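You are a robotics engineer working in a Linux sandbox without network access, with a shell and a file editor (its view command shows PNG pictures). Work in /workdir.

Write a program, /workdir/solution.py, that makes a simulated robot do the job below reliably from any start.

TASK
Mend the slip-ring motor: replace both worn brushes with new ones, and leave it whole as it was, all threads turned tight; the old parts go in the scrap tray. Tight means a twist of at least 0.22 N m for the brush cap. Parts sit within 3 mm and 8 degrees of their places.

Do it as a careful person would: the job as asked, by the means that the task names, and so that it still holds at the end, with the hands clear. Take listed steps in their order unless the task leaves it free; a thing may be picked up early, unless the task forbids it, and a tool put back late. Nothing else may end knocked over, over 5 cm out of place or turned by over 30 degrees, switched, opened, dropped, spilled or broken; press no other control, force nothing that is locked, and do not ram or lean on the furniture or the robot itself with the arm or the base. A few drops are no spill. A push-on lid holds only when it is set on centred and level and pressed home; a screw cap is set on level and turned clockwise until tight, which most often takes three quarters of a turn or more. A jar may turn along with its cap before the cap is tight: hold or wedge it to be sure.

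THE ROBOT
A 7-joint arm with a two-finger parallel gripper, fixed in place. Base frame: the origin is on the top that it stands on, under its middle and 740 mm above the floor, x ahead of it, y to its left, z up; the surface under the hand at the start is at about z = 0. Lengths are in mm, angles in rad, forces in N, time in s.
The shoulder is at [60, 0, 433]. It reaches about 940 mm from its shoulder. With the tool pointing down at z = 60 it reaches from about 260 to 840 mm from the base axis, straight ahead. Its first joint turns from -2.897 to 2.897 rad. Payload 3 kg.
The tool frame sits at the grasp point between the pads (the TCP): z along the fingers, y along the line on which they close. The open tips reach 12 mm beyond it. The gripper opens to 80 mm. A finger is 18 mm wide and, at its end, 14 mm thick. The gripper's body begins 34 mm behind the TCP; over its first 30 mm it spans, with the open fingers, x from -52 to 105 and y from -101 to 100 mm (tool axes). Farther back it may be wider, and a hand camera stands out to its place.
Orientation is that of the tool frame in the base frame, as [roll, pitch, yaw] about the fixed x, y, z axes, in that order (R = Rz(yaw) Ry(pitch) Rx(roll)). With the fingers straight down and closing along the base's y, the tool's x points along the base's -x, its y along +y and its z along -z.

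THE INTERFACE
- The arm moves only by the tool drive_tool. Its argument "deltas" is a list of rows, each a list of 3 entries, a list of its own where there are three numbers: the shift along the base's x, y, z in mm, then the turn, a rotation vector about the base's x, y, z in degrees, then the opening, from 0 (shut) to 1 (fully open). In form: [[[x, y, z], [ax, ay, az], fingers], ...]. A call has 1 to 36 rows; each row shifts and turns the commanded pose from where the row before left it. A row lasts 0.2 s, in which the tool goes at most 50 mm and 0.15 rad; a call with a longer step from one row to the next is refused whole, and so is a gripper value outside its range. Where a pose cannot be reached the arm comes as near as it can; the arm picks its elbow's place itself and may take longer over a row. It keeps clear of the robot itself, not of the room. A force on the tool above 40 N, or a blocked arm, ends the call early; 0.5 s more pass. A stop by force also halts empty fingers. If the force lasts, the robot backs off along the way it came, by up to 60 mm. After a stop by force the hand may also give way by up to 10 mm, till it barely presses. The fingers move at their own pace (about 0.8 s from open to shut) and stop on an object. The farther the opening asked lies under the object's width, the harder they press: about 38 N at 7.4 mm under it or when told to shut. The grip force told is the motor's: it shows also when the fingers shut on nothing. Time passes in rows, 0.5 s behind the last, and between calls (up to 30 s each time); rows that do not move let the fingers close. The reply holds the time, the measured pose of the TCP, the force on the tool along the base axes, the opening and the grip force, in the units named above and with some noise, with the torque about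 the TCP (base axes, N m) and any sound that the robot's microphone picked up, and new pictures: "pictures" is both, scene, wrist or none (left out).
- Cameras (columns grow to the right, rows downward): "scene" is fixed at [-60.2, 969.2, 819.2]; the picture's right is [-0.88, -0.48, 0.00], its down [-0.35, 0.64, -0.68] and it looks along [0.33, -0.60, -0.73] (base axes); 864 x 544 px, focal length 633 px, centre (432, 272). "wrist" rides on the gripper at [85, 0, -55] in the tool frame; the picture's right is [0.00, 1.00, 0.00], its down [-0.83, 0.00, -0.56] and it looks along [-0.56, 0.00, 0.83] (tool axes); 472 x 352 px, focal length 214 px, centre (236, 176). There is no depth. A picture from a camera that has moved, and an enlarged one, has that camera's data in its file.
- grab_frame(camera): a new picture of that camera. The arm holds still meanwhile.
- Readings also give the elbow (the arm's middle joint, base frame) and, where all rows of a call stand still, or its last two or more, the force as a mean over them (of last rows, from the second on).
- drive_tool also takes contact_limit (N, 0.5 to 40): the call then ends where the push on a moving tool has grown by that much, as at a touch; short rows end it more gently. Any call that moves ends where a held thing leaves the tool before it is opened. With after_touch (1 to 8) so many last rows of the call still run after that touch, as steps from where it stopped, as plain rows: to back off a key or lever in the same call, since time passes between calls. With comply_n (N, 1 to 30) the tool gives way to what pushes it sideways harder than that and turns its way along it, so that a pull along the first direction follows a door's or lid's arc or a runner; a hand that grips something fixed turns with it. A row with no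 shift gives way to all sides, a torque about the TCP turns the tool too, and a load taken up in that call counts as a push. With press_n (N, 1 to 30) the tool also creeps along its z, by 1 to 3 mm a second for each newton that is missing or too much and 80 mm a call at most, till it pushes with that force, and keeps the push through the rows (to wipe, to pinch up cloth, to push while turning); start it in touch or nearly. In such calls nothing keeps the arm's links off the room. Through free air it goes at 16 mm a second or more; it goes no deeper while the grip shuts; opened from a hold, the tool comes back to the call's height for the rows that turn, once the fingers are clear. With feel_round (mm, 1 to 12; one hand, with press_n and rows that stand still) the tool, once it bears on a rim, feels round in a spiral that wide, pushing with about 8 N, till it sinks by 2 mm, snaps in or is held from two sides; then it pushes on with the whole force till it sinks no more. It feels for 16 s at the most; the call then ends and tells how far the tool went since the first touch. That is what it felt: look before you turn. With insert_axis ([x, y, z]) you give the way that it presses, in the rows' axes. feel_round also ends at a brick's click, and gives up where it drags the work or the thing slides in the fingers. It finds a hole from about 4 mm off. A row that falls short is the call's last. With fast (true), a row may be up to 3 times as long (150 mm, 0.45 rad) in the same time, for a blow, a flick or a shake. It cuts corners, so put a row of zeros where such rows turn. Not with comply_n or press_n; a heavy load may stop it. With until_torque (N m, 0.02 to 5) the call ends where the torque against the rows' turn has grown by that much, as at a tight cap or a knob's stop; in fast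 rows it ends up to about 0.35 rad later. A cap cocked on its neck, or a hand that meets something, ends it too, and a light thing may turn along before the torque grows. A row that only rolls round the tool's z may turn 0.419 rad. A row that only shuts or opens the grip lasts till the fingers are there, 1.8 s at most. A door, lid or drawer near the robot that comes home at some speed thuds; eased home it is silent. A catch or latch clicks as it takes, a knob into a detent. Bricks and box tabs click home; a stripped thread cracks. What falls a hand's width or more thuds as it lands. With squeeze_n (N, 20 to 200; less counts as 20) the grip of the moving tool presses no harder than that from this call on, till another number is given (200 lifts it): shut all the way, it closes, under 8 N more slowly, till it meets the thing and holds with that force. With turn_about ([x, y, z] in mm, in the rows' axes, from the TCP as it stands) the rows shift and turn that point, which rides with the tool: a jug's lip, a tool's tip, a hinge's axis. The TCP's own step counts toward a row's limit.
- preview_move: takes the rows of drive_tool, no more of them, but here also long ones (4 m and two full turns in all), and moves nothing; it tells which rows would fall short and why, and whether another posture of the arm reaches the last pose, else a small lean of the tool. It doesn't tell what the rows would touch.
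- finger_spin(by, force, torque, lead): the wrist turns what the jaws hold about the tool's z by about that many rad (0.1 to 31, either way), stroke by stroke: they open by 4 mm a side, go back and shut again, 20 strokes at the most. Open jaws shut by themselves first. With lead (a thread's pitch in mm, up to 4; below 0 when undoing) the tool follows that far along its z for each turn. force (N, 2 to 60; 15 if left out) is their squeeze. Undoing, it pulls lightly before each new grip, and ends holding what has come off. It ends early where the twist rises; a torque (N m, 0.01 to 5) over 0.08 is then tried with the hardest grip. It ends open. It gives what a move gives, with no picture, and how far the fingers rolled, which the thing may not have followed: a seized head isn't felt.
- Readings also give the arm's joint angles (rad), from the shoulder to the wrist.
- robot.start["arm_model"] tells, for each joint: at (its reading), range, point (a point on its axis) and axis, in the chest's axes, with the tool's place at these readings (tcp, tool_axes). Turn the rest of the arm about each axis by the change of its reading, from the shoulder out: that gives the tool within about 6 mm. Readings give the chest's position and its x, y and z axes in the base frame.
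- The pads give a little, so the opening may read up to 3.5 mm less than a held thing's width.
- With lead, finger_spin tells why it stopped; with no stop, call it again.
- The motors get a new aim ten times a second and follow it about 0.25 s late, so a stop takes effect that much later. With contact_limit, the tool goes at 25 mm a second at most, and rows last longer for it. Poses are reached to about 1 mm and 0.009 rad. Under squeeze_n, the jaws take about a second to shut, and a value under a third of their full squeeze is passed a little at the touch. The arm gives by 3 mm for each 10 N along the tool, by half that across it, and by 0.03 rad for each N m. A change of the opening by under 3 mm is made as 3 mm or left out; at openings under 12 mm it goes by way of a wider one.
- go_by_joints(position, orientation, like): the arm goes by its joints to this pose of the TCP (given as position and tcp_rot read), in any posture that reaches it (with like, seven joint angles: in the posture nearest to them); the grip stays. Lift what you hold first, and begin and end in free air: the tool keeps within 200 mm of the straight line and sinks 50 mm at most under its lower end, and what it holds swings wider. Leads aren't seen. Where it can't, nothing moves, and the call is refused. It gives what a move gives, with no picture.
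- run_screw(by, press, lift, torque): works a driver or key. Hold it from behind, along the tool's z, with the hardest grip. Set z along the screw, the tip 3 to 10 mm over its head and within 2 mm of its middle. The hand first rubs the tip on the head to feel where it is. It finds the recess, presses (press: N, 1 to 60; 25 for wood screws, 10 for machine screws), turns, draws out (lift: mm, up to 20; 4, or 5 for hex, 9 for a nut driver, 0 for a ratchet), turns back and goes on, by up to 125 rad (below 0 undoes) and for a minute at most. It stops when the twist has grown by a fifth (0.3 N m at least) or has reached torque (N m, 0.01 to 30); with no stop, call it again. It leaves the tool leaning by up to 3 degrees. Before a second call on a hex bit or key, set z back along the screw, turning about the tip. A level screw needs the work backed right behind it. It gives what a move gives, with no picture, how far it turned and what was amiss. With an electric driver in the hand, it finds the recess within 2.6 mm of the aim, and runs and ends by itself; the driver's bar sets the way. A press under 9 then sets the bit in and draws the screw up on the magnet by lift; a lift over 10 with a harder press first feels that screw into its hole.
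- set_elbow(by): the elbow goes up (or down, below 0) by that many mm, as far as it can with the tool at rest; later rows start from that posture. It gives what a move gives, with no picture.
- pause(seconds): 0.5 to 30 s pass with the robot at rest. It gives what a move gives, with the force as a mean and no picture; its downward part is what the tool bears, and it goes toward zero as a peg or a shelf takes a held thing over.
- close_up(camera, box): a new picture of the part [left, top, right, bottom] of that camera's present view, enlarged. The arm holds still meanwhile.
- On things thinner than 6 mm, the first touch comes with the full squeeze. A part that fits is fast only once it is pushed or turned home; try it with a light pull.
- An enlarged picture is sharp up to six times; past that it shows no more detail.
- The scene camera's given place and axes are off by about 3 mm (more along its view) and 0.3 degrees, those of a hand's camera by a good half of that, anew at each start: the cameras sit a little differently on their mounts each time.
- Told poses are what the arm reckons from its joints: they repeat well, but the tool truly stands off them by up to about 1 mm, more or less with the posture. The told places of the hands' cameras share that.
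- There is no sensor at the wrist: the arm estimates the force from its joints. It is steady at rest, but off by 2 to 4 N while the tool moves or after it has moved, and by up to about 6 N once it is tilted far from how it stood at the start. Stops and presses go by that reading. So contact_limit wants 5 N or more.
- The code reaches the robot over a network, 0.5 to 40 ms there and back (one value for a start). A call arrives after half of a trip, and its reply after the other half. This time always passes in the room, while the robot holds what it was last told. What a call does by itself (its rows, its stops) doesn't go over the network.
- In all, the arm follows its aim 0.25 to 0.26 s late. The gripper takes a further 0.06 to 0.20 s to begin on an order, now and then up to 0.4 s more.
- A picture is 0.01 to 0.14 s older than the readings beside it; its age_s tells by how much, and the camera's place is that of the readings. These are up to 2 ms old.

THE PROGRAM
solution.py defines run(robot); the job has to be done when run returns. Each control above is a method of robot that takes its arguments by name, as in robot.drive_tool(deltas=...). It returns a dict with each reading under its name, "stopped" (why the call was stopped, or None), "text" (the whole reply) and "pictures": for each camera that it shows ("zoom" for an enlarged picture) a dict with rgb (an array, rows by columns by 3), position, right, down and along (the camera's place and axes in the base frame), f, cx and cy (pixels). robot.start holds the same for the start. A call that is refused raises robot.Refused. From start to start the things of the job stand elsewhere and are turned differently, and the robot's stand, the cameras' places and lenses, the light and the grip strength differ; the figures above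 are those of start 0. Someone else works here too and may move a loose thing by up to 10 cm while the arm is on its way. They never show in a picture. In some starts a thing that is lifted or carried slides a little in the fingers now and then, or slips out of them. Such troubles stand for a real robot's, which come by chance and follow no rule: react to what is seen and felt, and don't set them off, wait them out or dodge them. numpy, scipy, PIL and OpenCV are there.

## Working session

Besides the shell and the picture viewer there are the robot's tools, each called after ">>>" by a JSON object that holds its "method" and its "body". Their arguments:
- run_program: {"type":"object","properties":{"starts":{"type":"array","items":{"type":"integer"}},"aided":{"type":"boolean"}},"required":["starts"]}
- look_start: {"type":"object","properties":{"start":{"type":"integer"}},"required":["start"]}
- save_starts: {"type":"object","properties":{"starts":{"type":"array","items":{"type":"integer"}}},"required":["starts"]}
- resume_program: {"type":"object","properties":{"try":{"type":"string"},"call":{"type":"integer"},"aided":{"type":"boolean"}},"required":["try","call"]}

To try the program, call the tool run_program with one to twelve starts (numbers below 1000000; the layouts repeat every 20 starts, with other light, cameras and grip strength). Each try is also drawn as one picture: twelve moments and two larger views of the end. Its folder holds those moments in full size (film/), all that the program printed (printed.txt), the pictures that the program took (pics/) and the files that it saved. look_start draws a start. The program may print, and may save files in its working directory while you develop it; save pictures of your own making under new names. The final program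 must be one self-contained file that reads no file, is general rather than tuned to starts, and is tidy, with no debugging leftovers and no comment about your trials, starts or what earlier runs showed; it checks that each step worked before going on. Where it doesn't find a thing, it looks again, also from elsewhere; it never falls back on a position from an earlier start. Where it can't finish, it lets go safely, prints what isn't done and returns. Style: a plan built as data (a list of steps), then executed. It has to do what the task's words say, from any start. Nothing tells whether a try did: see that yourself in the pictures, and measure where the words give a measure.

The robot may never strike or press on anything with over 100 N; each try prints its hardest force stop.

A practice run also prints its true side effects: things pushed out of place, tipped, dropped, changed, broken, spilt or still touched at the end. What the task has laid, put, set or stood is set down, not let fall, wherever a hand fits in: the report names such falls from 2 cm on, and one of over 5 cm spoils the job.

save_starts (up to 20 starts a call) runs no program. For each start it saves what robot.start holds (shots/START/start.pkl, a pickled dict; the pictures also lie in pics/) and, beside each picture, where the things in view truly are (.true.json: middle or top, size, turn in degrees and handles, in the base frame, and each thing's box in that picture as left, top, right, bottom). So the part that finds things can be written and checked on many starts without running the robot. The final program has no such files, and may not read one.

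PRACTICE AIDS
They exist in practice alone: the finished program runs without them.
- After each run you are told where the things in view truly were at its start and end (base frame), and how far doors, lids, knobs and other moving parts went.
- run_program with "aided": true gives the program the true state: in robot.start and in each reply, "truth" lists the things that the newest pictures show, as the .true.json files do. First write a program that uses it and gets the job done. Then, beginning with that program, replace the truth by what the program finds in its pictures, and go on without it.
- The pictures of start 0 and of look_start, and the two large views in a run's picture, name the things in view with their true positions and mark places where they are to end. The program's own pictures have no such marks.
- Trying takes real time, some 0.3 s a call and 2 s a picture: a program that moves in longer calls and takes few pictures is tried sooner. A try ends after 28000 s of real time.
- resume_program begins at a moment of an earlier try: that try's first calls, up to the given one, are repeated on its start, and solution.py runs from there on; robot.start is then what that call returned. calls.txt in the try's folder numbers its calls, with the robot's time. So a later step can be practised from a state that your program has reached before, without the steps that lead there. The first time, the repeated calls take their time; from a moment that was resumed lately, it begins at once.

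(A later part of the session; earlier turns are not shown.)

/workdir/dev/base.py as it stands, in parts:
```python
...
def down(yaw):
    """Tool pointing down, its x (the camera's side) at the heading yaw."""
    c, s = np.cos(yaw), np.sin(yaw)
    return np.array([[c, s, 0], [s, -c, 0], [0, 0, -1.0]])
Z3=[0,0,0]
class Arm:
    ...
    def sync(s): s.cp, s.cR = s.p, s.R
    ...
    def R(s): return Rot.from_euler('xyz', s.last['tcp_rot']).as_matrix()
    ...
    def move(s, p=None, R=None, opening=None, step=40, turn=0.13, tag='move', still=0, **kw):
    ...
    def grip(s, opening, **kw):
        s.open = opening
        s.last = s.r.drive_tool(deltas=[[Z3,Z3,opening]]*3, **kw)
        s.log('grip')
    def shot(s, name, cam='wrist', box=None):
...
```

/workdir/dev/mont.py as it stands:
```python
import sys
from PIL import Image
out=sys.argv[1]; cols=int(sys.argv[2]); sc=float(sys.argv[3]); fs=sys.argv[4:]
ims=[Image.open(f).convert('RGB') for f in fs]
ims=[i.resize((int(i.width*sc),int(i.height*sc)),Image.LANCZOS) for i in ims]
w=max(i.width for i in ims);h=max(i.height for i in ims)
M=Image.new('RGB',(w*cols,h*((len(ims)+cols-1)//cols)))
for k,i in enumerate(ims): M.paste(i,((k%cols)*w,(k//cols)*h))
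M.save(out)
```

View /workdir/pics/a.png

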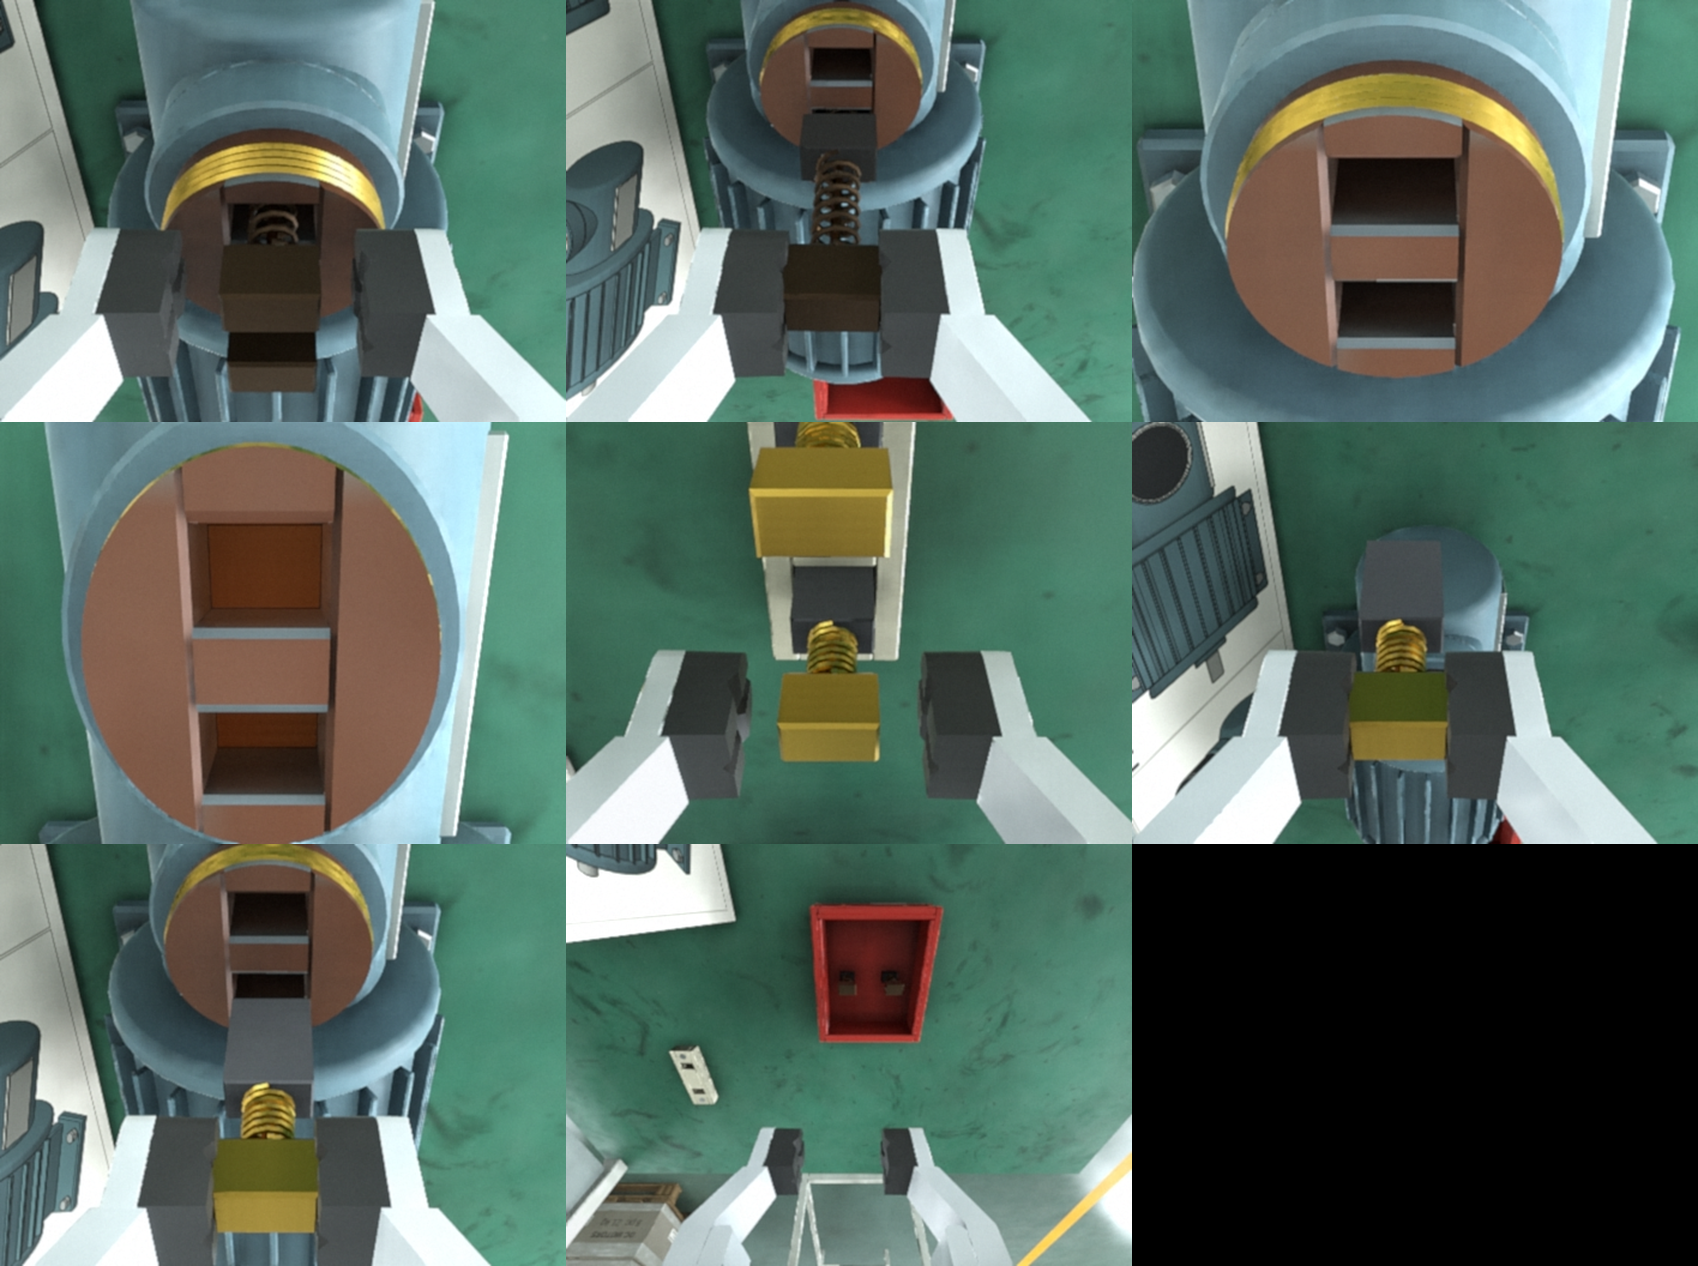

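View /workdir/pics/b.png

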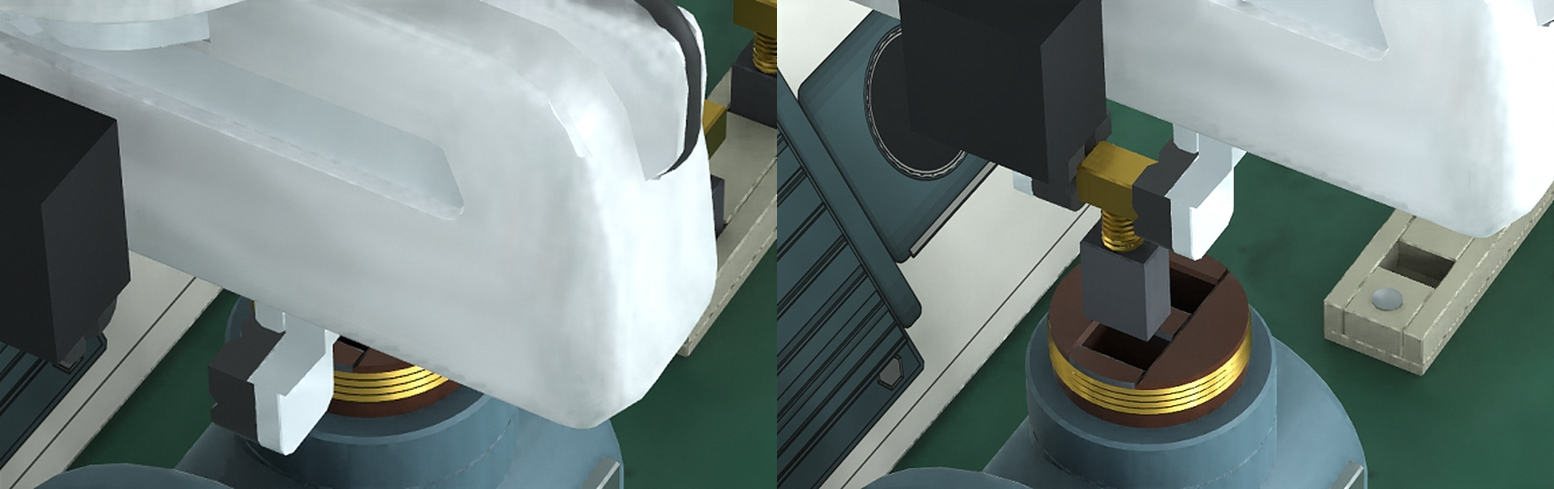

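```bash
cd /workdir; cat dev/base.py > solution.py; cat >> solution.py <<'EOF'

def run(robot):
    a = Arm(robot)
    C=np.array([310,380,0.]); Z=np.array([0,0,1.]); U=np.array([0,1.,0]); R=down(-np.pi/2)
    P=C+U*10
    a.move(P+Z*180+[.5,.5,0],R,still=2)
    a.move(a.cp-Z*10,step=2,contact_limit=6,still=2)
    a.move(a.cp-Z*10,step=2,contact_limit=6,still=2)
    a.move(a.cp-Z*20,step=2,contact_limit=8,still=2)
    a.grip(30/80)
    a.move(a.cp+Z*80)
    N=np.array([320,188,0])
    a.move(N+Z*230)
    a.move(N+Z*49,step=25,still=2)
    a.grip(0)
    a.move(N+Z*80,step=5,contact_limit=30)
    a.move(N+Z*230)
    P=C-U*10
    a.move(P+Z*230)
    a.move(P+Z*180+[.5,.5,0],still=2)
    a.move(a.cp-Z*40,step=2,contact_limit=8,still=2)
    a.grip(30/80)
    a.move(a.cp+Z*40)
    a.shot('in',box=[176,140,296,230])
    print([t for t in a.last['truth'] if 'brush' in t['name']])
    a.move(a.cp+Z*40)
    a.move([80,461,225], down(np.pi),opening=1)
    a.move([80,461,22],step=25)
    a.grip(0,squeeze_n=30)
    a.move([80,461,225])
    a.move(C+Z*225+[.5,.5,0],down(np.radians(300)))
    a.move(a.cp-Z*45,still=2)
    a.shot('caph')
    a.move(a.cp-Z*45,step=2,contact_limit=8,still=2)
    a.shot('caps','scene',[375, 205, 445, 275])
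    print([t for t in a.last['truth'] if 'cap' in t['name']])
EOF
```

```text
(no output)
```

>>> {"method": "resume_program", "body": {"try": "007_start0", "call": 103, "aided": true}}

```text
start 0: the program ran to its end; ended at 186 s after 27 calls; force stops 0; side effects: none; picture: runs/008_start0/film.png
truly, at the start (base frame, mm): new brush middle [320.0, 232.0, 27.0], turned -90.0 degrees; new brush middle [320.0, 188.0, 27.0], turned -90.0 degrees; brush cap middle [310.0, 380.0, 135.0], turned -90.0 degrees; scrap tray top [280.0, 710.0, 6.0], turned -90.0 degrees; leaflet middle [502.0, 448.0, 133.0], turned -91.0 degrees
truly, at the end (base frame, mm): new brush middle [310.0, 390.0, 125.0], turned -90.0 degrees; new brush middle [310.0, 370.0, 125.0], turned -90.0 degrees; brush cap middle [81.0, 438.0, 17.0], turned 29.0 degrees; worn brush middle [300.0, 711.0, 29.0], turned -90.0 degrees; worn brush middle [260.0, 710.0, 29.0], turned -90.0 degrees; scrap tray top [280.0, 710.0, 6.0], turned -90.0 degrees; leaflet middle [502.0, 448.0, 133.0], turned -91.0 degrees; scrap tray middle [280.0, 710.0, 20.0], turned -90.0 degrees
w brush', 'centre': [310.0, 390.0, 125.0], 'size': [10.0, 16.0, 46.0], 'yaw': -90.0, 'tilt': 0, 'foot_top_z': [102.0, 148.0]}, {'name': 'new brush', 'centre': [310.0, 370.0, 125.0], 'size': [10.0, 16.0, 46.0], 'yaw': -90.0, 'tilt': 0, 'foot_top_z': [102.0, 148.0]}, {'name': 'brush cap', 'centre': [80.0, 461.0, 17.0], 'size': [54.0, 54.0, 33.0], 'yaw': 32.0, 'tilt': 0, 'foot_top_z': [0.0, 33.0]}, {'name': 'worn brush', 'centre': [300.0, 711.0, 29.0], 'size': [10.0, 16.0, 46.0], 'yaw': -90.0, 'tilt': 0, 'foot_top_z': [6.0, 52.0]}, {'name': 'worn brush', 'centre': [260.0, 710.0, 29.0], 'size': [10.0, 16.0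, 46.0], 'yaw': -90.0, 'tilt': 0, 'foot_top_z': [6.0, 52.0]}]
move t 168.3 p [309.5, 370.9, 252.8] e [0.0, -0.2, -0.6] [0.0, -0.0, 0.002] F [0.6, 0.1, 0.0] M [0.05, 0.04, -0.15] gap 30.4 0.0 q [0.38, 0.03, 0.59, 2.57, -0.03, 0.54, -0.57]  
move t 171.4 p [79.5, 460.6, 224.5] e [-0.5, -0.4, -0.5] [0.0, -0.0, -0.004] F [0.2, 0.2, 0.0] M [0.06, -0.02, 0.02] gap 80.1 0.1 q [0.83, 0.18, 0.67, 2.53, -0.23, 0.49, 1.7]  
move t 173.8 p [79.8, 460.5, 21.2] e [-0.2, -0.5, -0.8] [-0.001, 0.004, -0.001] F [-0.1, -0.1, 0.5] M [0.14, -0.2, -0.12] gap 80.1 0.1 q [1.45, 0.75, 0.02, 2.35, -0.27, 0.05, 1.74]  
grip t 175.7 p [79.8, 460.4, 21.1] e [-0.2, -0.6, -0.9] [-0.001, 0.002, -0.001] F [-0.19, -0.22, 0.33] M [0.08, -0.25, -0.04] gap 53.7 30.5 q [1.45, 0.75, 0.02, 2.35, -0.27, 0.04, 1.74]  
move t 177.4 p [80.2, 460.3, 177.7] e [0.2, -0.7, -47.3] [-0.001, 0.004, 0.002] F [-0.2, 0.4, 0.3] M [-0.08, -0.17, -0.1] gap 16.7 0.0 q [1.3, 0.27, 0.2, 2.52, -0.14, 0.36, 1.62] stopped in row 5: the held thing left the tool; the commanded pose is now the measured one 
move t 181.5 p [309.9, 380.6, 225.6] e [-0.6, 0.1, 0.6] [0.006, 0.003, 0.002] F [-0.4, -0.2, 0.5] M [0.13, -0.1, -0.1] gap 0.0 29.4 q [0.57, 0.13, 0.4, 2.55, -0.1, 0.47, -1.04]  
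move t 182.8 p [309.8, 379.9, 180.1] e [-0.7, -0.6, 0.1] [0.004, 0.004, -0.001] F [0.04, 0.45, -0.53] M [-0.04, -0.06, -0.11] gap 0.0 29.4 q [0.6, 0.26, 0.34, 2.54, -0.24, 0.36, -0.94]  
move t 186.0 p [309.7, 381.4, 160.4] e [-0.8, 0.9, 25.4] [0.004, 0.003, -0.001] F [-0.5, 0.9, -0.2] M [0.03, -0.18, 0.09] gap 0.0 28.9 q [0.64, 0.33, 0.3, 2.52, -0.29, 0.32, -0.89] stopped in row 13: the force on the tool changed by as much as was asked; the commanded pose now lies on the row's line, as far along as the tool got 
[{'name': 'brush cap', 'centre': [81.0, 438.0, 17.0], 'size': [54.0, 54.0, 33.0], 'yaw': 29.0, 'tilt': 0, 'foot_top_z': [0.0, 33.0]}]
```

```bash
cd /workdir; d=$(ls -d runs/* | tail -1); echo $d; sed -e 's/q \[[^]]*\]//' $d/printed.txt | cut -c1-190 | head -16; tail -1 $d/calls.txt;  python3 dev/mont.py pics/a.png 3 0.9 $d/in.png $d/caph.png $d/caps.png
```

```text
runs/008_start0
move t 145.6 p [310.4, 390.9, 179.9] e [-0.1, 0.4, -0.1] [-0.002, -0.002, -0.0] F [-0.1, 0.33, -0.07] M [0.01, -0.05, -0.02] gap 15.3 22.5   
move t 147.0 p [310.9, 390.6, 176.1] e [0.4, 0.1, 6.1] [-0.002, -0.002, -0.0] F [0.5, 0.2, 0.1] M [0.02, 0.02, -0.1] gap 15.3 22.6  stopped in row 5: the force on the tool changed by as much
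move t 148.1 p [310.8, 390.5, 176.0] e [-0.1, -0.1, 9.9] [0.0, 0.0, 0.0] F [0.4, -0.4, 0.2] M [0.06, 0.03, -0.06] gap 15.3 23.0  stopped in row 3: the force on the tool changed by as much as
move t 149.2 p [310.8, 390.4, 176.0] e [0.0, -0.1, 20.0] [0.0, 0.0, 0.0] F [0.4, -0.6, 0.0] M [0.12, 0.06, -0.04] gap 15.3 22.9  stopped in row 3: the force on the tool changed by as much as
grip t 150.5 p [310.8, 390.4, 175.9] e [0.0, 0.0, -0.1] [0.0, 0.0, 0.0] F [0.63, -0.35, -0.21] M [0.15, 0.07, -0.04] gap 30.3 0.1   
move t 151.4 p [310.4, 391.1, 255.7] e [-0.4, 0.7, -0.3] [0.002, 0.003, -0.0] F [-0.8, 0.1, -0.1] M [0.05, -0.17, -0.12] gap 30.3 0.1   
move t 153.1 p [318.9, 188.2, 230.1] e [-1.1, 0.2, 0.1] [0.006, 0.003, 0.0] F [0.1, 0.1, 0.2] M [0.03, -0.05, 0.02] gap 30.3 0.0   
move t 155.7 p [319.2, 188.7, 49.3] e [-0.8, 0.7, 0.3] [0.002, 0.005, -0.0] F [0.35, -0.31, 1.47] M [-0.04, -0.17, -0.02] gap 30.3 0.1   
grip t 157.4 p [319.1, 188.7, 49.3] e [-0.9, 0.7, 0.3] [0.002, 0.005, -0.0] F [0.19, -0.38, 1.76] M [-0.05, -0.15, -0.02] gap 15.5 24.2   
move t 159.3 p [319.8, 189.0, 80.0] e [-0.2, 1.0, 0.0] [0.002, 0.005, -0.0] F [-0.8, 0.5, -0.2] M [-0.01, -0.19, -0.08] gap 15.5 24.4   
move t 160.7 p [319.4, 188.2, 230.0] e [-0.6, 0.2, 0.0] [0.0, 0.005, -0.0] F [0.7, 0.0, -0.4] M [0.07, -0.13, -0.09] gap 15.5 23.5   
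move t 162.2 p [309.4, 370.7, 230.2] e [-0.6, 0.7, 0.2] [0.002, 0.005, -0.0] F [0.9, -0.6, -0.1] M [0.18, -0.06, -0.09] gap 15.5 24.3   
move t 163.5 p [309.9, 370.8, 179.6] e [-0.6, 0.3, -0.4] [0.002, 0.005, -0.0] F [0.25, 0.89, -0.03] M [-0.05, -0.12, -0.1] gap 15.5 24.5   
move t 165.2 p [309.5, 371.1, 173.4] e [-1.0, 0.6, 33.4] [0.002, 0.005, -0.0] F [-0.3, 0.5, 1.0] M [0.03, -0.05, 0.13] gap 15.5 24.2  stopped in row 6: the force on the tool changed by as mu
grip t 166.7 p [309.5, 371.0, 173.4] e [0.0, -0.1, 0.0] [0.0, 0.0, 0.0] F [-0.28, 0.68, 0.62] M [0.02, -0.06, 0.12] gap 30.4 0.1   
move t 167.5 p [309.7, 370.7, 213.6] e [0.2, -0.4, 0.2] [0.002, -0.0, 0.0] F [1.1, -0.2, 0.1] M [0.18, 0.01, -0.13] gap 30.4 0.0   
130 186.0 s close_up
```

View /workdir/pics/a.png

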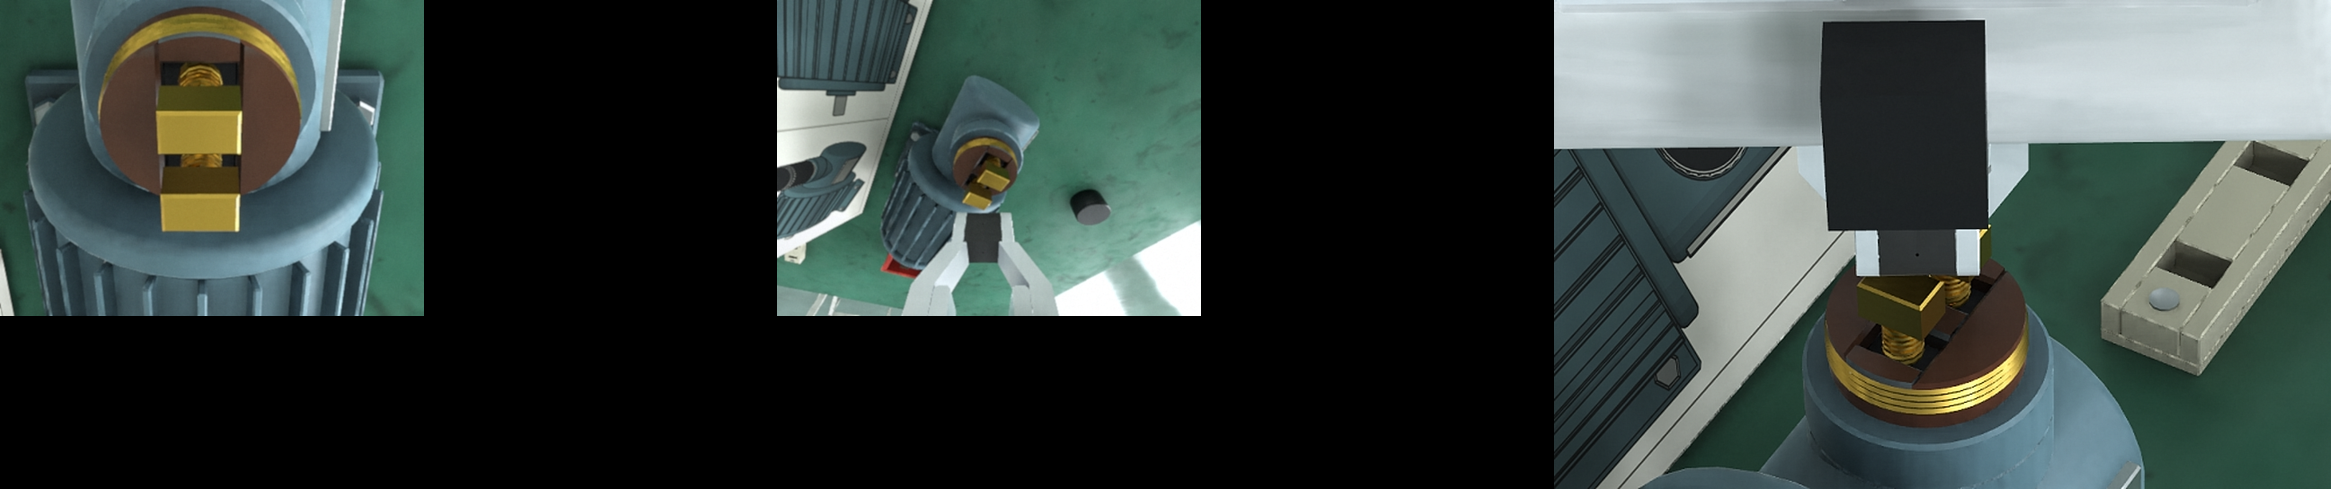

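```bash
cd /workdir; cat dev/base.py > solution.py; cat >> solution.py <<'EOF'

def run(robot):
    a = Arm(robot)
    C=np.array([310,380,0.]); Z=np.array([0,0,1.]); U=np.array([0,1.,0]); R=down(-np.pi/2)
    a.move(a.cp+Z*60)
    a.shot('fc',box=[176,200,296,300])
    a.grip(1)
    a.shot('fl',box=[80,220,180,310]);a.shot('fr',box=[292,220,392,310])
    P=np.array([t['centre'] for t in robot.grab_frame(camera='scene')['truth'] if 'cap' in t['name']][0]); P[2]=0
    a.move(P+Z*225, down(np.pi),opening=1)
    a.move(P+Z*22,step=25)
    a.grip(0,squeeze_n=30)
    a.move(P+Z*225,step=25)
    a.move(C+Z*225+[.5,.5,0],down(np.radians(300)))
    a.move(a.cp-Z*45,still=2)
    a.shot('caph')
    a.move(a.cp-Z*45,step=2,contact_limit=8,still=2)
    print([t for t in robot.grab_frame(camera='scene')['truth'] if 'cap' in t['name']])
    a.last=robot.finger_spin(by=25,force=10,torque=0.35,lead=2)
    print(a.last['text']); a.sync()
    print([t for t in robot.grab_frame(camera='scene')['truth'] if 'cap' in t['name']])
EOF
```

```text
(no output)
```

>>> {"method": "resume_program", "body": {"try": "008_start0", "call": 130, "aided": true}}

```text
start 0: the program ran to its end; ended at 281 s after 17 calls; force stops 2, the hardest at 62 N; side effects: none; picture: runs/009_start0/film.png
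truly, at the start (base frame, mm): new brush middle [320.0, 232.0, 27.0], turned -90.0 degrees; new brush middle [320.0, 188.0, 27.0], turned -90.0 degrees; brush cap middle [310.0, 380.0, 135.0], turned -90.0 degrees; scrap tray top [280.0, 710.0, 6.0], turned -90.0 degrees; leaflet middle [502.0, 448.0, 133.0], turned -91.0 degrees
truly, at the end (base frame, mm): brush cap middle [310.0, 380.0, 135.0], turned -85.0 degrees; worn brush middle [300.0, 711.0, 29.0], turned -90.0 degrees; worn brush middle [260.0, 710.0, 29.0], turned -90.0 degrees; scrap tray top [280.0, 710.0, 6.0], turned -90.0 degrees; leaflet middle [502.0, 448.0, 133.0], turned -91.0 degrees; scrap tray middle [280.0, 710.0, 20.0], turned -90.0 degrees
] F [-0.49, -0.83, -0.08] M [0.14, 0.02, -0.06] gap 79.7 0.0 q [0.85, 0.08, 0.13, 2.55, -0.01, 0.51, -1.09]  
move t 194.9 p [309.4, 380.9, 225.2] e [-0.6, 0.9, 0.2] [-0.004, 0.001, -0.002] F [1.0, -0.2, 0.4] M [0.07, -0.06, -0.11] gap 79.7 0.1 q [0.97, 0.12, 0.02, 2.55, -0.01, 0.48, 1.0]  
move t 196.6 p [309.5, 381.2, 130.3] e [-0.5, 1.2, 108.3] [0.0, 0.002, 0.001] F [0.4, -0.8, 1.8] M [0.09, -0.07, -0.05] gap 79.6 0.1 q [1.03, 0.4, -0.03, 2.51, 0.05, 0.23, 0.96] stopped in row 6: the force on the tool passed its limit at 62 N (the readings are from after the stop); the commanded pose is now the measured one 
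grip t 198.7 p [309.7, 379.9, 129.8] e [0.2, -1.3, -0.5] [-0.004, 0.0, -0.002] F [0.86, -1.6, 0.74] M [0.08, -0.02, -0.1] gap 53.6 30.5 q [1.03, 0.4, -0.03, 2.51, 0.05, 0.24, 0.96]  
move t 199.6 p [309.1, 380.0, 131.0] e [-0.9, 0.0, -94.0] [-0.004, 0.002, -0.002] F [1.2, 0.3, -0.5] M [-0.02, 0.03, -0.08] gap 53.6 30.7 q [1.03, 0.4, -0.03, 2.51, 0.05, 0.24, 0.96] stopped in row 2: the force on the tool passed its limit at 49 N (the readings are from after the stop); the commanded pose is now the measured one 
move t 203.5 p [310.9, 379.8, 224.9] e [0.4, -0.7, -0.1] [0.005, -0.001, -0.007] F [0.6, 0.4, -0.5] M [-0.03, -0.05, -0.13] gap 53.7 31.3 q [0.56, 0.13, 0.41, 2.55, -0.11, 0.47, -1.02]  
move t 204.8 p [310.2, 379.9, 179.6] e [-0.3, -0.6, -0.4] [0.004, -0.002, -0.006] F [0.37, 0.13, -0.22] M [0.05, -0.19, -0.06] gap 53.7 31.3 q [0.6, 0.27, 0.35, 2.54, -0.26, 0.36, -0.92]  
move t 210.5 p [310.7, 379.6, 134.0] e [0.2, -0.9, -1.0] [0.004, -0.002, -0.006] F [-0.31, -0.88, 0.35] M [0.04, -0.14, 0.01] gap 53.7 31.4 q [0.68, 0.4, 0.24, 2.5, -0.38, 0.26, -0.83]  
[{'name': 'brush cap', 'centre': [311.0, 381.0, 143.0], 'size': [54.0, 54.0, 33.0], 'yaw': -92.0, 'tilt': 0, 'foot_top_z': [126.0, 159.0]}]
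clock: 280.6
position: [310.6, 379.6, 128.5]
tcp_rot: [-3.14, 0.011, 3.14]
contact_force: [1.2, -3.1, 0.7]
mean force: [1.04, -2.27, 0.73]
moment: [0.05, 0.06, 0.04]
finger_gap: 68.2
grip_force: 0.1
joint angles: [1.147, 0.408, -0.122, 2.51, 0.176, 0.223, 0.864]
elbow: [151.9, 179.0, 690.2]
chest position: [0.1, -0.2, 433.1]
chest axes: [[1.0, 0.0, 0.0], [0.0, 1.0, 0.0], [0.0, 0.0, 1.0]]
stops so far: 2, the hardest at 62 N
fingers rolled: 18.535
strokes: 8
stopped: the twist at the wrist rose to the torque asked for
[{'name': 'brush cap', 'centre': [310.0, 380.0, 135.0], 'size': [54.0, 54.0, 33.0], 'yaw': -85.0, 'tilt': 0, 'foot_top_z': [119.0, 152.0]}]
```

```bash
cd /workdir; d=$(ls -d runs/* | tail -1); echo $d; tail -1 $d/calls.txt;  python3 dev/mont.py pics/a.png 2 1.4 $d/fl.png $d/fr.png $d/fc.png $d/caph.png
```

```text
runs/009_start0
147 280.6 s grab_frame
```

View /workdir/pics/a.png

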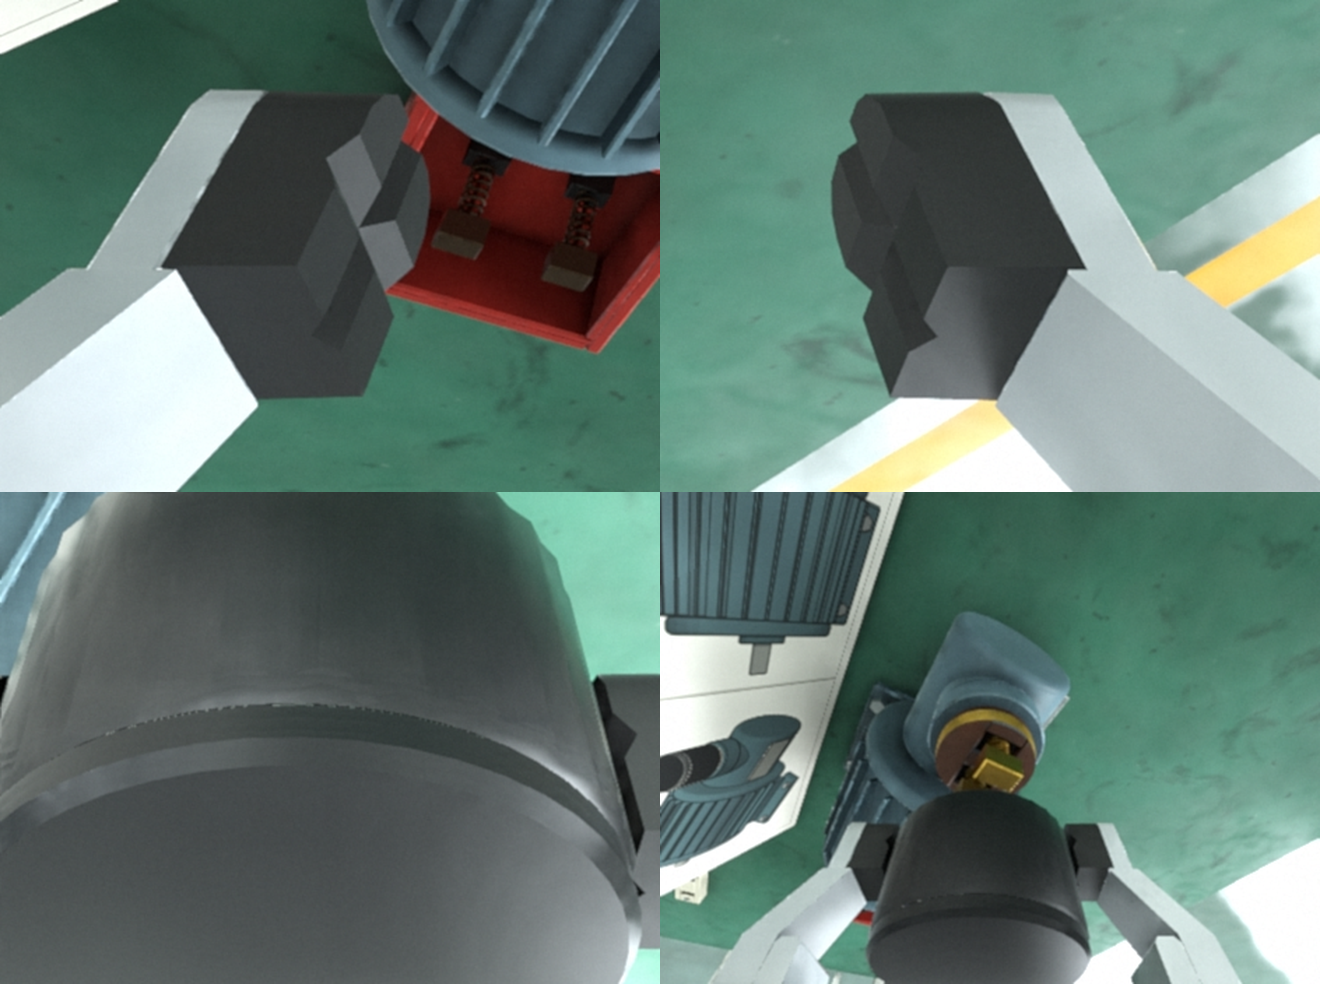

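```bash
cd /workdir; cat dev/base.py > solution.py; cat >> solution.py <<'EOF'

def run(robot):
    a = Arm(robot); Z=np.array([0,0,1.])
    cap=lambda: [(t['centre'],t['yaw']) for t in robot.grab_frame(camera='wrist')['truth'] if 'cap' in t['name']]
    C=np.array([t['centre'] for t in robot.start['truth'] if 'cap' in t['name']][0]); C[2]=0
    a.move(C+Z*260, down(np.radians(225)))
    a.move(C+Z*141, step=20,still=2)
    def ramp(tag,n=16,d=0.25):
        a.sync(); a.grip(0,squeeze_n=40); out=[]
        y0=a.last['tcp_rot'][2]
        for i in range(n):
            a.last=robot.drive_tool(deltas=[[Z3,[0,0,d],0]])
            out.append((round(np.degrees(a.last['tcp_rot'][2]-y0),2),a.last['moment'][2]))
        print(tag,' '.join(f'{x:.2f}:{y:.2f}' for x,y in out))
    ramp('initial')
    for tq in (0.35,0.5,0.8,1.3):
        a.last=robot.drive_tool(deltas=[[Z3,[0,0,6],0]]*5)
        a.last=robot.finger_spin(by=3,force=10,torque=tq,lead=2)
        print(tq,a.last['text'].split('\n')[-4:],a.last['tcp_rot'],cap())
        ramp('after',n=16 if tq<.6 else 20)
EOF
```

```text
(no output)
```

>>> {"method": "run_program", "body": {"starts": [1], "aided": true}}

```text
start 1: the program ran to its end; ended at 153 s after 107 calls; force stops 0; side effects: brush cap is still touched; picture: runs/010_start1/film.png
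truly, at the start (base frame, mm): new brush middle [370.0, 282.0, 27.0], turned -90.0 degrees; new brush middle [370.0, 238.0, 27.0], turned -90.0 degrees; brush cap middle [360.0, 430.0, 135.0], turned -90.0 degrees; scrap tray top [330.0, 760.0, 6.0], turned -90.0 degrees
truly, at the end (base frame, mm): brush cap middle [360.0, 430.0, 135.0], turned -103.0 degrees; scrap tray top [330.0, 760.0, 6.0], turned -90.0 degrees; leaflet middle [620.0, 412.0, 133.0], turned -108.0 degrees; scrap tray middle [330.0, 760.0, 20.0], turned -90.0 degrees
2 1.49:-0.02 1.78:-0.03 1.89:0.09 2.29:-0.03 2.41:-0.01 2.69:0.09 2.81:0.04 3.21:0.07 3.61:0.09 3.61:0.10 4.13:0.05
0.35 ['chest axes: [[1.0, 0.0, 0.0], [0.0, 1.0, 0.0], [0.0, 0.0, 1.0]]', 'fingers rolled: 1.012', 'strokes: 2', 'stopped: the twist at the wrist rose to the torque asked for'] [3.141, -0.007, -1.898] [([360.0, 430.0, 135.0], -100.0)]
grip t 36.2 p [361.0, 431.4, 141.6] e [-0.1, 0.1, 0.0] [-0.0, 0.0, 0.002] F [0.8, -0.81, 0.54] M [-0.25, -0.42, 0.01] gap 53.1 23.7 q [0.91, 0.48, 0.05, 2.28, -0.06, 0.39, -0.24]  
after 0.11:-0.15 0.34:0.12 0.52:-0.27 0.74:0.00 0.92:-0.29 1.20:-0.23 1.43:0.05 1.66:-0.05 1.95:-0.40 2.12:-0.30 2.35:-0.04 2.64:-0.31 2.86:-0.19 3.15:0.01 3.32:-0.28 3.61:-0.20
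0.5 ['chest position: [-0.0, 0.1, 433.0]', 'chest axes: [[1.0, 0.0, 0.0], [0.0, 1.0, 0.0], [0.0, 0.0, 1.0]]', 'fingers rolled: 3.002', 'strokes: 3'] [3.14, 0.009, 2.457] [([360.0, 430.0, 135.0], -104.0)]
grip t 70.0 p [363.8, 427.2, 142.9] e [-0.4, -0.7, -0.2] [-0.003, 0.004, -0.003] F [-2.08, -2.39, 1.11] M [0.49, -0.36, 0.12] gap 53.1 23.6 q [1.11, 0.48, -0.13, 2.28, 0.14, 0.39, 1.54]  
after 0.00:0.00 0.11:-0.11 0.23:-0.15 0.40:-0.08 0.69:-0.32 0.97:-0.09 1.09:-0.01 1.26:-0.11 1.66:-0.25 2.01:-0.17 2.12:-0.01 2.52:-0.14 2.69:-0.10 2.81:-0.06 3.21:-0.19 3.50:-0.08
0.8 ['chest position: [-0.0, 0.1, 433.0]', 'chest axes: [[1.0, 0.0, 0.0], [0.0, 1.0, 0.0], [0.0, 0.0, 1.0]]', 'fingers rolled: 3.002', 'strokes: 2'] [3.138, 0.005, 2.149] [([360.0, 430.0, 135.0], -104.0)]
grip t 101.9 p [360.0, 430.8, 143.6] e [0.1, 0.0, 0.0] [0.0, 0.0, 0.001] F [1.62, -0.85, -0.72] M [0.02, 0.61, 0.0] gap 53.1 24.1 q [1.17, 0.48, -0.18, 2.28, 0.2, 0.39, 1.81]  
after 0.00:-0.10 0.00:0.10 0.23:-0.31 0.40:-0.23 0.63:-0.11 0.80:-0.35 1.09:-0.30 1.32:-0.17 1.49:-0.29 1.72:-0.19 2.01:-0.22 2.52:-0.18 2.64:-0.25 2.81:0.01 3.04:-0.24 3.21:-0.10 3.50:-0.30 3.78:-0.27 4.01:-0.16 4.24:-0.23
1.3 ['chest position: [-0.0, 0.1, 433.0]', 'chest axes: [[1.0, 0.0, 0.0], [0.0, 1.0, 0.0], [0.0, 0.0, 1.0]]', 'fingers rolled: 3.002', 'strokes: 2'] [3.142, 0.005, 1.866] [([360.0, 430.0, 135.0], -105.0)]
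grip t 137.8 p [360.1, 430.4, 144.2] e [0.0, 0.0, -0.1] [-0.0, 0.0, -0.004] F [0.07, 0.42, 0.52] M [0.19, -0.49, -0.26] gap 53.1 24.0 q [1.32, 0.5, -0.31, 2.27, 0.37, 0.42, 1.98]  
after 0.00:-0.21 0.11:-0.28 0.23:-0.43 0.29:-0.20 0.52:-0.35 0.80:-0.65 1.15:-0.21 1.20:-0.36 1.60:-0.64 1.83:-0.22 1.89:-0.38 2.35:-0.50 2.52:-0.24 2.92:-0.34 3.21:-0.26 3.50:-0.27 3.72:-0.28 3.90:-0.31 4.18:-0.27 4.53:-0.39
```

```bash
cd /workdir; d=$(ls -d runs/* | tail -1); grep -vE '^(move|grip)' $d/printed.txt | head -3
```

```text
initial 0.29:-0.06 0.40:-0.05 0.69:0.00 0.97:-0.05 1.09:0.02 1.49:-0.02 1.78:-0.03 1.89:0.09 2.29:-0.03 2.41:-0.01 2.69:0.09 2.81:0.04 3.21:0.07 3.61:0.09 3.61:0.10 4.13:0.05
0.35 ['chest axes: [[1.0, 0.0, 0.0], [0.0, 1.0, 0.0], [0.0, 0.0, 1.0]]', 'fingers rolled: 1.012', 'strokes: 2', 'stopped: the twist at the wrist rose to the torque asked for'] [3.141, -0.007, -1.898] [([360.0, 430.0, 135.0], -100.0)]
after 0.11:-0.15 0.34:0.12 0.52:-0.27 0.74:0.00 0.92:-0.29 1.20:-0.23 1.43:0.05 1.66:-0.05 1.95:-0.40 2.12:-0.30 2.35:-0.04 2.64:-0.31 2.86:-0.19 3.15:0.01 3.32:-0.28 3.61:-0.20
```

```bash
cd /workdir; cat dev/base.py > solution.py; cat >> solution.py <<'EOF'

def run(robot):
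    a = Arm(robot); Z=np.array([0,0,1.]); a.log=lambda t:None
    cap=lambda: [t['yaw'] for t in robot.grab_frame(camera='wrist')['truth'] if 'cap' in t['name']]
    C=np.array([t['centre'] for t in robot.start['truth'] if 'cap' in t['name']][0]); C[2]=0
    a.move(C+Z*260, down(np.radians(245)))
    a.move(C+Z*141, step=20,still=2)
    def tw(n=5):
        v=[]
        for i in range(n):
            a.last=robot.pause(seconds=0.5); v.append(a.last['moment'][2])
        return f"{np.mean(v):.2f}+-{np.std(v):.2f}"
    print('free',tw()); a.grip(0); print('held',tw(),a.last['grip_force'],a.last['finger_gap'])
    yaw=245
    for d in (15,-9,-3,-3,-3,-3,-3,-3,-3,-3,-3,-5,-10):
        yaw+=d; a.move(None,down(np.radians(yaw)),turn=0.03)
        snd=[l for l in a.last['text'].split('\n') if 'sound' in l or 'heard' in l]
        print(yaw-245,tw(),round(np.degrees(Rot.from_matrix(a.R@a.cR.T).as_rotvec()[2]),2),cap(),snd)
    a.grip(1); print('free',tw(),cap())
EOF
```

```text
(no output)
```

>>> {"method": "run_program", "body": {"starts": [0,1], "aided": true}}

```text
start 0: the program ran to its end; ended at 105 s after 111 calls; force stops 0; side effects: none; picture: runs/011_start0/film.png
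truly, at the start (base frame, mm): new brush middle [320.0, 232.0, 27.0], turned -90.0 degrees; new brush middle [320.0, 188.0, 27.0], turned -90.0 degrees; brush cap middle [310.0, 380.0, 135.0], turned -90.0 degrees; scrap tray top [280.0, 710.0, 6.0], turned -90.0 degrees; leaflet middle [502.0, 448.0, 133.0], turned -91.0 degrees
truly, at the end (base frame, mm): new brush middle [320.0, 232.0, 27.0], turned -90.0 degrees; new brush middle [320.0, 188.0, 27.0], turned -90.0 degrees; brush cap middle [310.0, 380.0, 135.0], turned -109.0 degrees; scrap tray top [280.0, 710.0, 6.0], turned -90.0 degrees; leaflet middle [502.0, 448.0, 133.0], turned -91.0 degrees; scrap tray middle [280.0, 710.0, 20.0], turned -90.0 degrees
free -0.02+-0.00
held -0.04+-0.08 38.1 53.2
15 -0.11+-0.03 -0.1 [-75.0] []
6 -0.06+-0.03 0.2 [-84.0] []
3 -0.16+-0.01 0.33 [-87.0] []
0 -0.03+-0.06 0.01 [-90.0] []
-3 -0.12+-0.11 0.03 [-93.0] []
-6 -0.28+-0.09 0.22 [-95.0] []
-9 0.11+-0.16 0.18 [-98.0] []
-12 0.10+-0.23 0.09 [-100.0] []
-15 0.02+-0.38 0.11 [-102.0] []
-18 0.14+-0.14 0.3 [-104.0] []
-21 0.08+-0.30 0.21 [-105.0] []
-26 0.25+-0.26 0.28 [-108.0] []
-36 0.20+-0.23 0.43 [-109.0] []
free 0.02+-0.00 [-109.0]

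start 1: the program ran to its end; ended at 105 s after 111 calls; force stops 0; side effects: none; picture: runs/011_start1/film.png
truly, at the start (base frame, mm): new brush middle [370.0, 282.0, 27.0], turned -90.0 degrees; new brush middle [370.0, 238.0, 27.0], turned -90.0 degrees; brush cap middle [360.0, 430.0, 135.0], turned -90.0 degrees; scrap tray top [330.0, 760.0, 6.0], turned -90.0 degrees
truly, at the end (base frame, mm): new brush middle [370.0, 282.0, 27.0], turned -90.0 degrees; new brush middle [370.0, 238.0, 27.0], turned -90.0 degrees; brush cap middle [360.0, 430.0, 135.0], turned -103.0 degrees; scrap tray top [330.0, 760.0, 6.0], turned -90.0 degrees; leaflet middle [620.0, 412.0, 133.0], turned -108.0 degrees; scrap tray middle [330.0, 760.0, 20.0], turned -90.0 degrees
free -0.03+-0.00
held -0.01+-0.06 24.7 53.5
15 -0.05+-0.02 -0.1 [-75.0] []
6 -0.00+-0.03 -0.09 [-84.0] []
3 -0.03+-0.02 0.22 [-87.0] []
0 -0.02+-0.05 0.29 [-89.0] []
-3 -0.06+-0.01 0.03 [-93.0] []
-6 0.13+-0.18 0.22 [-95.0] []
-9 0.10+-0.15 0.01 [-98.0] []
-12 0.17+-0.18 0.2 [-99.0] []
-15 0.35+-0.11 0.51 [-100.0] []
-18 0.32+-0.19 0.42 [-102.0] []
-21 0.32+-0.15 0.44 [-102.0] []
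-26 0.14+-0.18 0.28 [-103.0] []
-36 0.18+-0.15 0.03 [-103.0] []
free 0.05+-0.00 [-103.0]
```

>>> {"method": "save_starts", "body": {"starts": [20,21,22,23,24,25,26,27,28,29,30,31,32,33,34,35,36,37,38,39]}}

```text
shots/20: start.pkl, pics/000_scene.true.json, pics/000_wrist.true.json
shots/21: start.pkl, pics/000_scene.true.json, pics/000_wrist.true.json
shots/22: start.pkl, pics/000_scene.true.json, pics/000_wrist.true.json
shots/23: start.pkl, pics/000_scene.true.json, pics/000_wrist.true.json
shots/24: start.pkl, pics/000_scene.true.json, pics/000_wrist.true.json
shots/25: start.pkl, pics/000_scene.true.json, pics/000_wrist.true.json
shots/26: start.pkl, pics/000_scene.true.json, pics/000_wrist.true.json
shots/27: start.pkl, pics/000_scene.true.json, pics/000_wrist.true.json
shots/28: start.pkl, pics/000_scene.true.json, pics/000_wrist.true.json
shots/29: start.pkl, pics/000_scene.true.json, pics/000_wrist.true.json
shots/30: start.pkl, pics/000_scene.true.json, pics/000_wrist.true.json
shots/31: start.pkl, pics/000_scene.true.json, pics/000_wrist.true.json
shots/32: start.pkl, pics/000_scene.true.json, pics/000_wrist.true.json
shots/33: start.pkl, pics/000_scene.true.json, pics/000_wrist.true.json
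shots/34: start.pkl, pics/000_scene.true.json, pics/000_wrist.true.json
shots/35: start.pkl, pics/000_scene.true.json, pics/000_wrist.true.json
shots/36: start.pkl, pics/000_scene.true.json, pics/000_wrist.true.json
shots/37: start.pkl, pics/000_scene.true.json, pics/000_wrist.true.json
shots/38: start.pkl, pics/000_scene.true.json, pics/000_wrist.true.json
shots/39: start.pkl, pics/000_scene.true.json, pics/000_wrist.true.json
```

>>> {"method": "save_starts", "body": {"starts": [40,41,42,43,44,45,46,47,48,49,50,51,52,53,54,55,56,57,58,59]}}

```text
shots/40: start.pkl, pics/000_scene.true.json, pics/000_wrist.true.json
shots/41: start.pkl, pics/000_scene.true.json, pics/000_wrist.true.json
shots/42: start.pkl, pics/000_scene.true.json, pics/000_wrist.true.json
shots/43: start.pkl, pics/000_scene.true.json, pics/000_wrist.true.json
shots/44: start.pkl, pics/000_scene.true.json, pics/000_wrist.true.json
shots/45: start.pkl, pics/000_scene.true.json, pics/000_wrist.true.json
shots/46: start.pkl, pics/000_scene.true.json, pics/000_wrist.true.json
shots/47: start.pkl, pics/000_scene.true.json, pics/000_wrist.true.json
shots/48: start.pkl, pics/000_scene.true.json, pics/000_wrist.true.json
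shots/49: start.pkl, pics/000_scene.true.json, pics/000_wrist.true.json
shots/50: start.pkl, pics/000_scene.true.json, pics/000_wrist.true.json
shots/51: start.pkl, pics/000_scene.true.json, pics/000_wrist.true.json
shots/52: start.pkl, pics/000_scene.true.json, pics/000_wrist.true.json
shots/53: start.pkl, pics/000_scene.true.json, pics/000_wrist.true.json
shots/54: start.pkl, pics/000_scene.true.json, pics/000_wrist.true.json
shots/55: start.pkl, pics/000_scene.true.json, pics/000_wrist.true.json
shots/56: start.pkl, pics/000_scene.true.json, pics/000_wrist.true.json
shots/57: start.pkl, pics/000_scene.true.json, pics/000_wrist.true.json
shots/58: start.pkl, pics/000_scene.true.json, pics/000_wrist.true.json
shots/59: start.pkl, pics/000_scene.true.json, pics/000_wrist.true.json
```

>>> {"method": "save_starts", "body": {"starts": [60,61,62,63,64,65,66,67,68,69,70,71,72,73,74,75,76,77,78,79]}}

```text
shots/60: start.pkl, pics/000_scene.true.json, pics/000_wrist.true.json
shots/61: start.pkl, pics/000_scene.true.json, pics/000_wrist.true.json
shots/62: start.pkl, pics/000_scene.true.json, pics/000_wrist.true.json
shots/63: start.pkl, pics/000_scene.true.json, pics/000_wrist.true.json
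shots/64: start.pkl, pics/000_scene.true.json, pics/000_wrist.true.json
shots/65: start.pkl, pics/000_scene.true.json, pics/000_wrist.true.json
shots/66: start.pkl, pics/000_scene.true.json, pics/000_wrist.true.json
shots/67: start.pkl, pics/000_scene.true.json, pics/000_wrist.true.json
shots/68: start.pkl, pics/000_scene.true.json, pics/000_wrist.true.json
shots/69: start.pkl, pics/000_scene.true.json, pics/000_wrist.true.json
shots/70: start.pkl, pics/000_scene.true.json, pics/000_wrist.true.json
shots/71: start.pkl, pics/000_scene.true.json, pics/000_wrist.true.json
shots/72: start.pkl, pics/000_scene.true.json, pics/000_wrist.true.json
shots/73: start.pkl, pics/000_scene.true.json, pics/000_wrist.true.json
shots/74: start.pkl, pics/000_scene.true.json, pics/000_wrist.true.json
shots/75: start.pkl, pics/000_scene.true.json, pics/000_wrist.true.json
shots/76: start.pkl, pics/000_scene.true.json, pics/000_wrist.true.json
shots/77: start.pkl, pics/000_scene.true.json, pics/000_wrist.true.json
shots/78: start.pkl, pics/000_scene.true.json, pics/000_wrist.true.json
shots/79: start.pkl, pics/000_scene.true.json, pics/000_wrist.true.json
```

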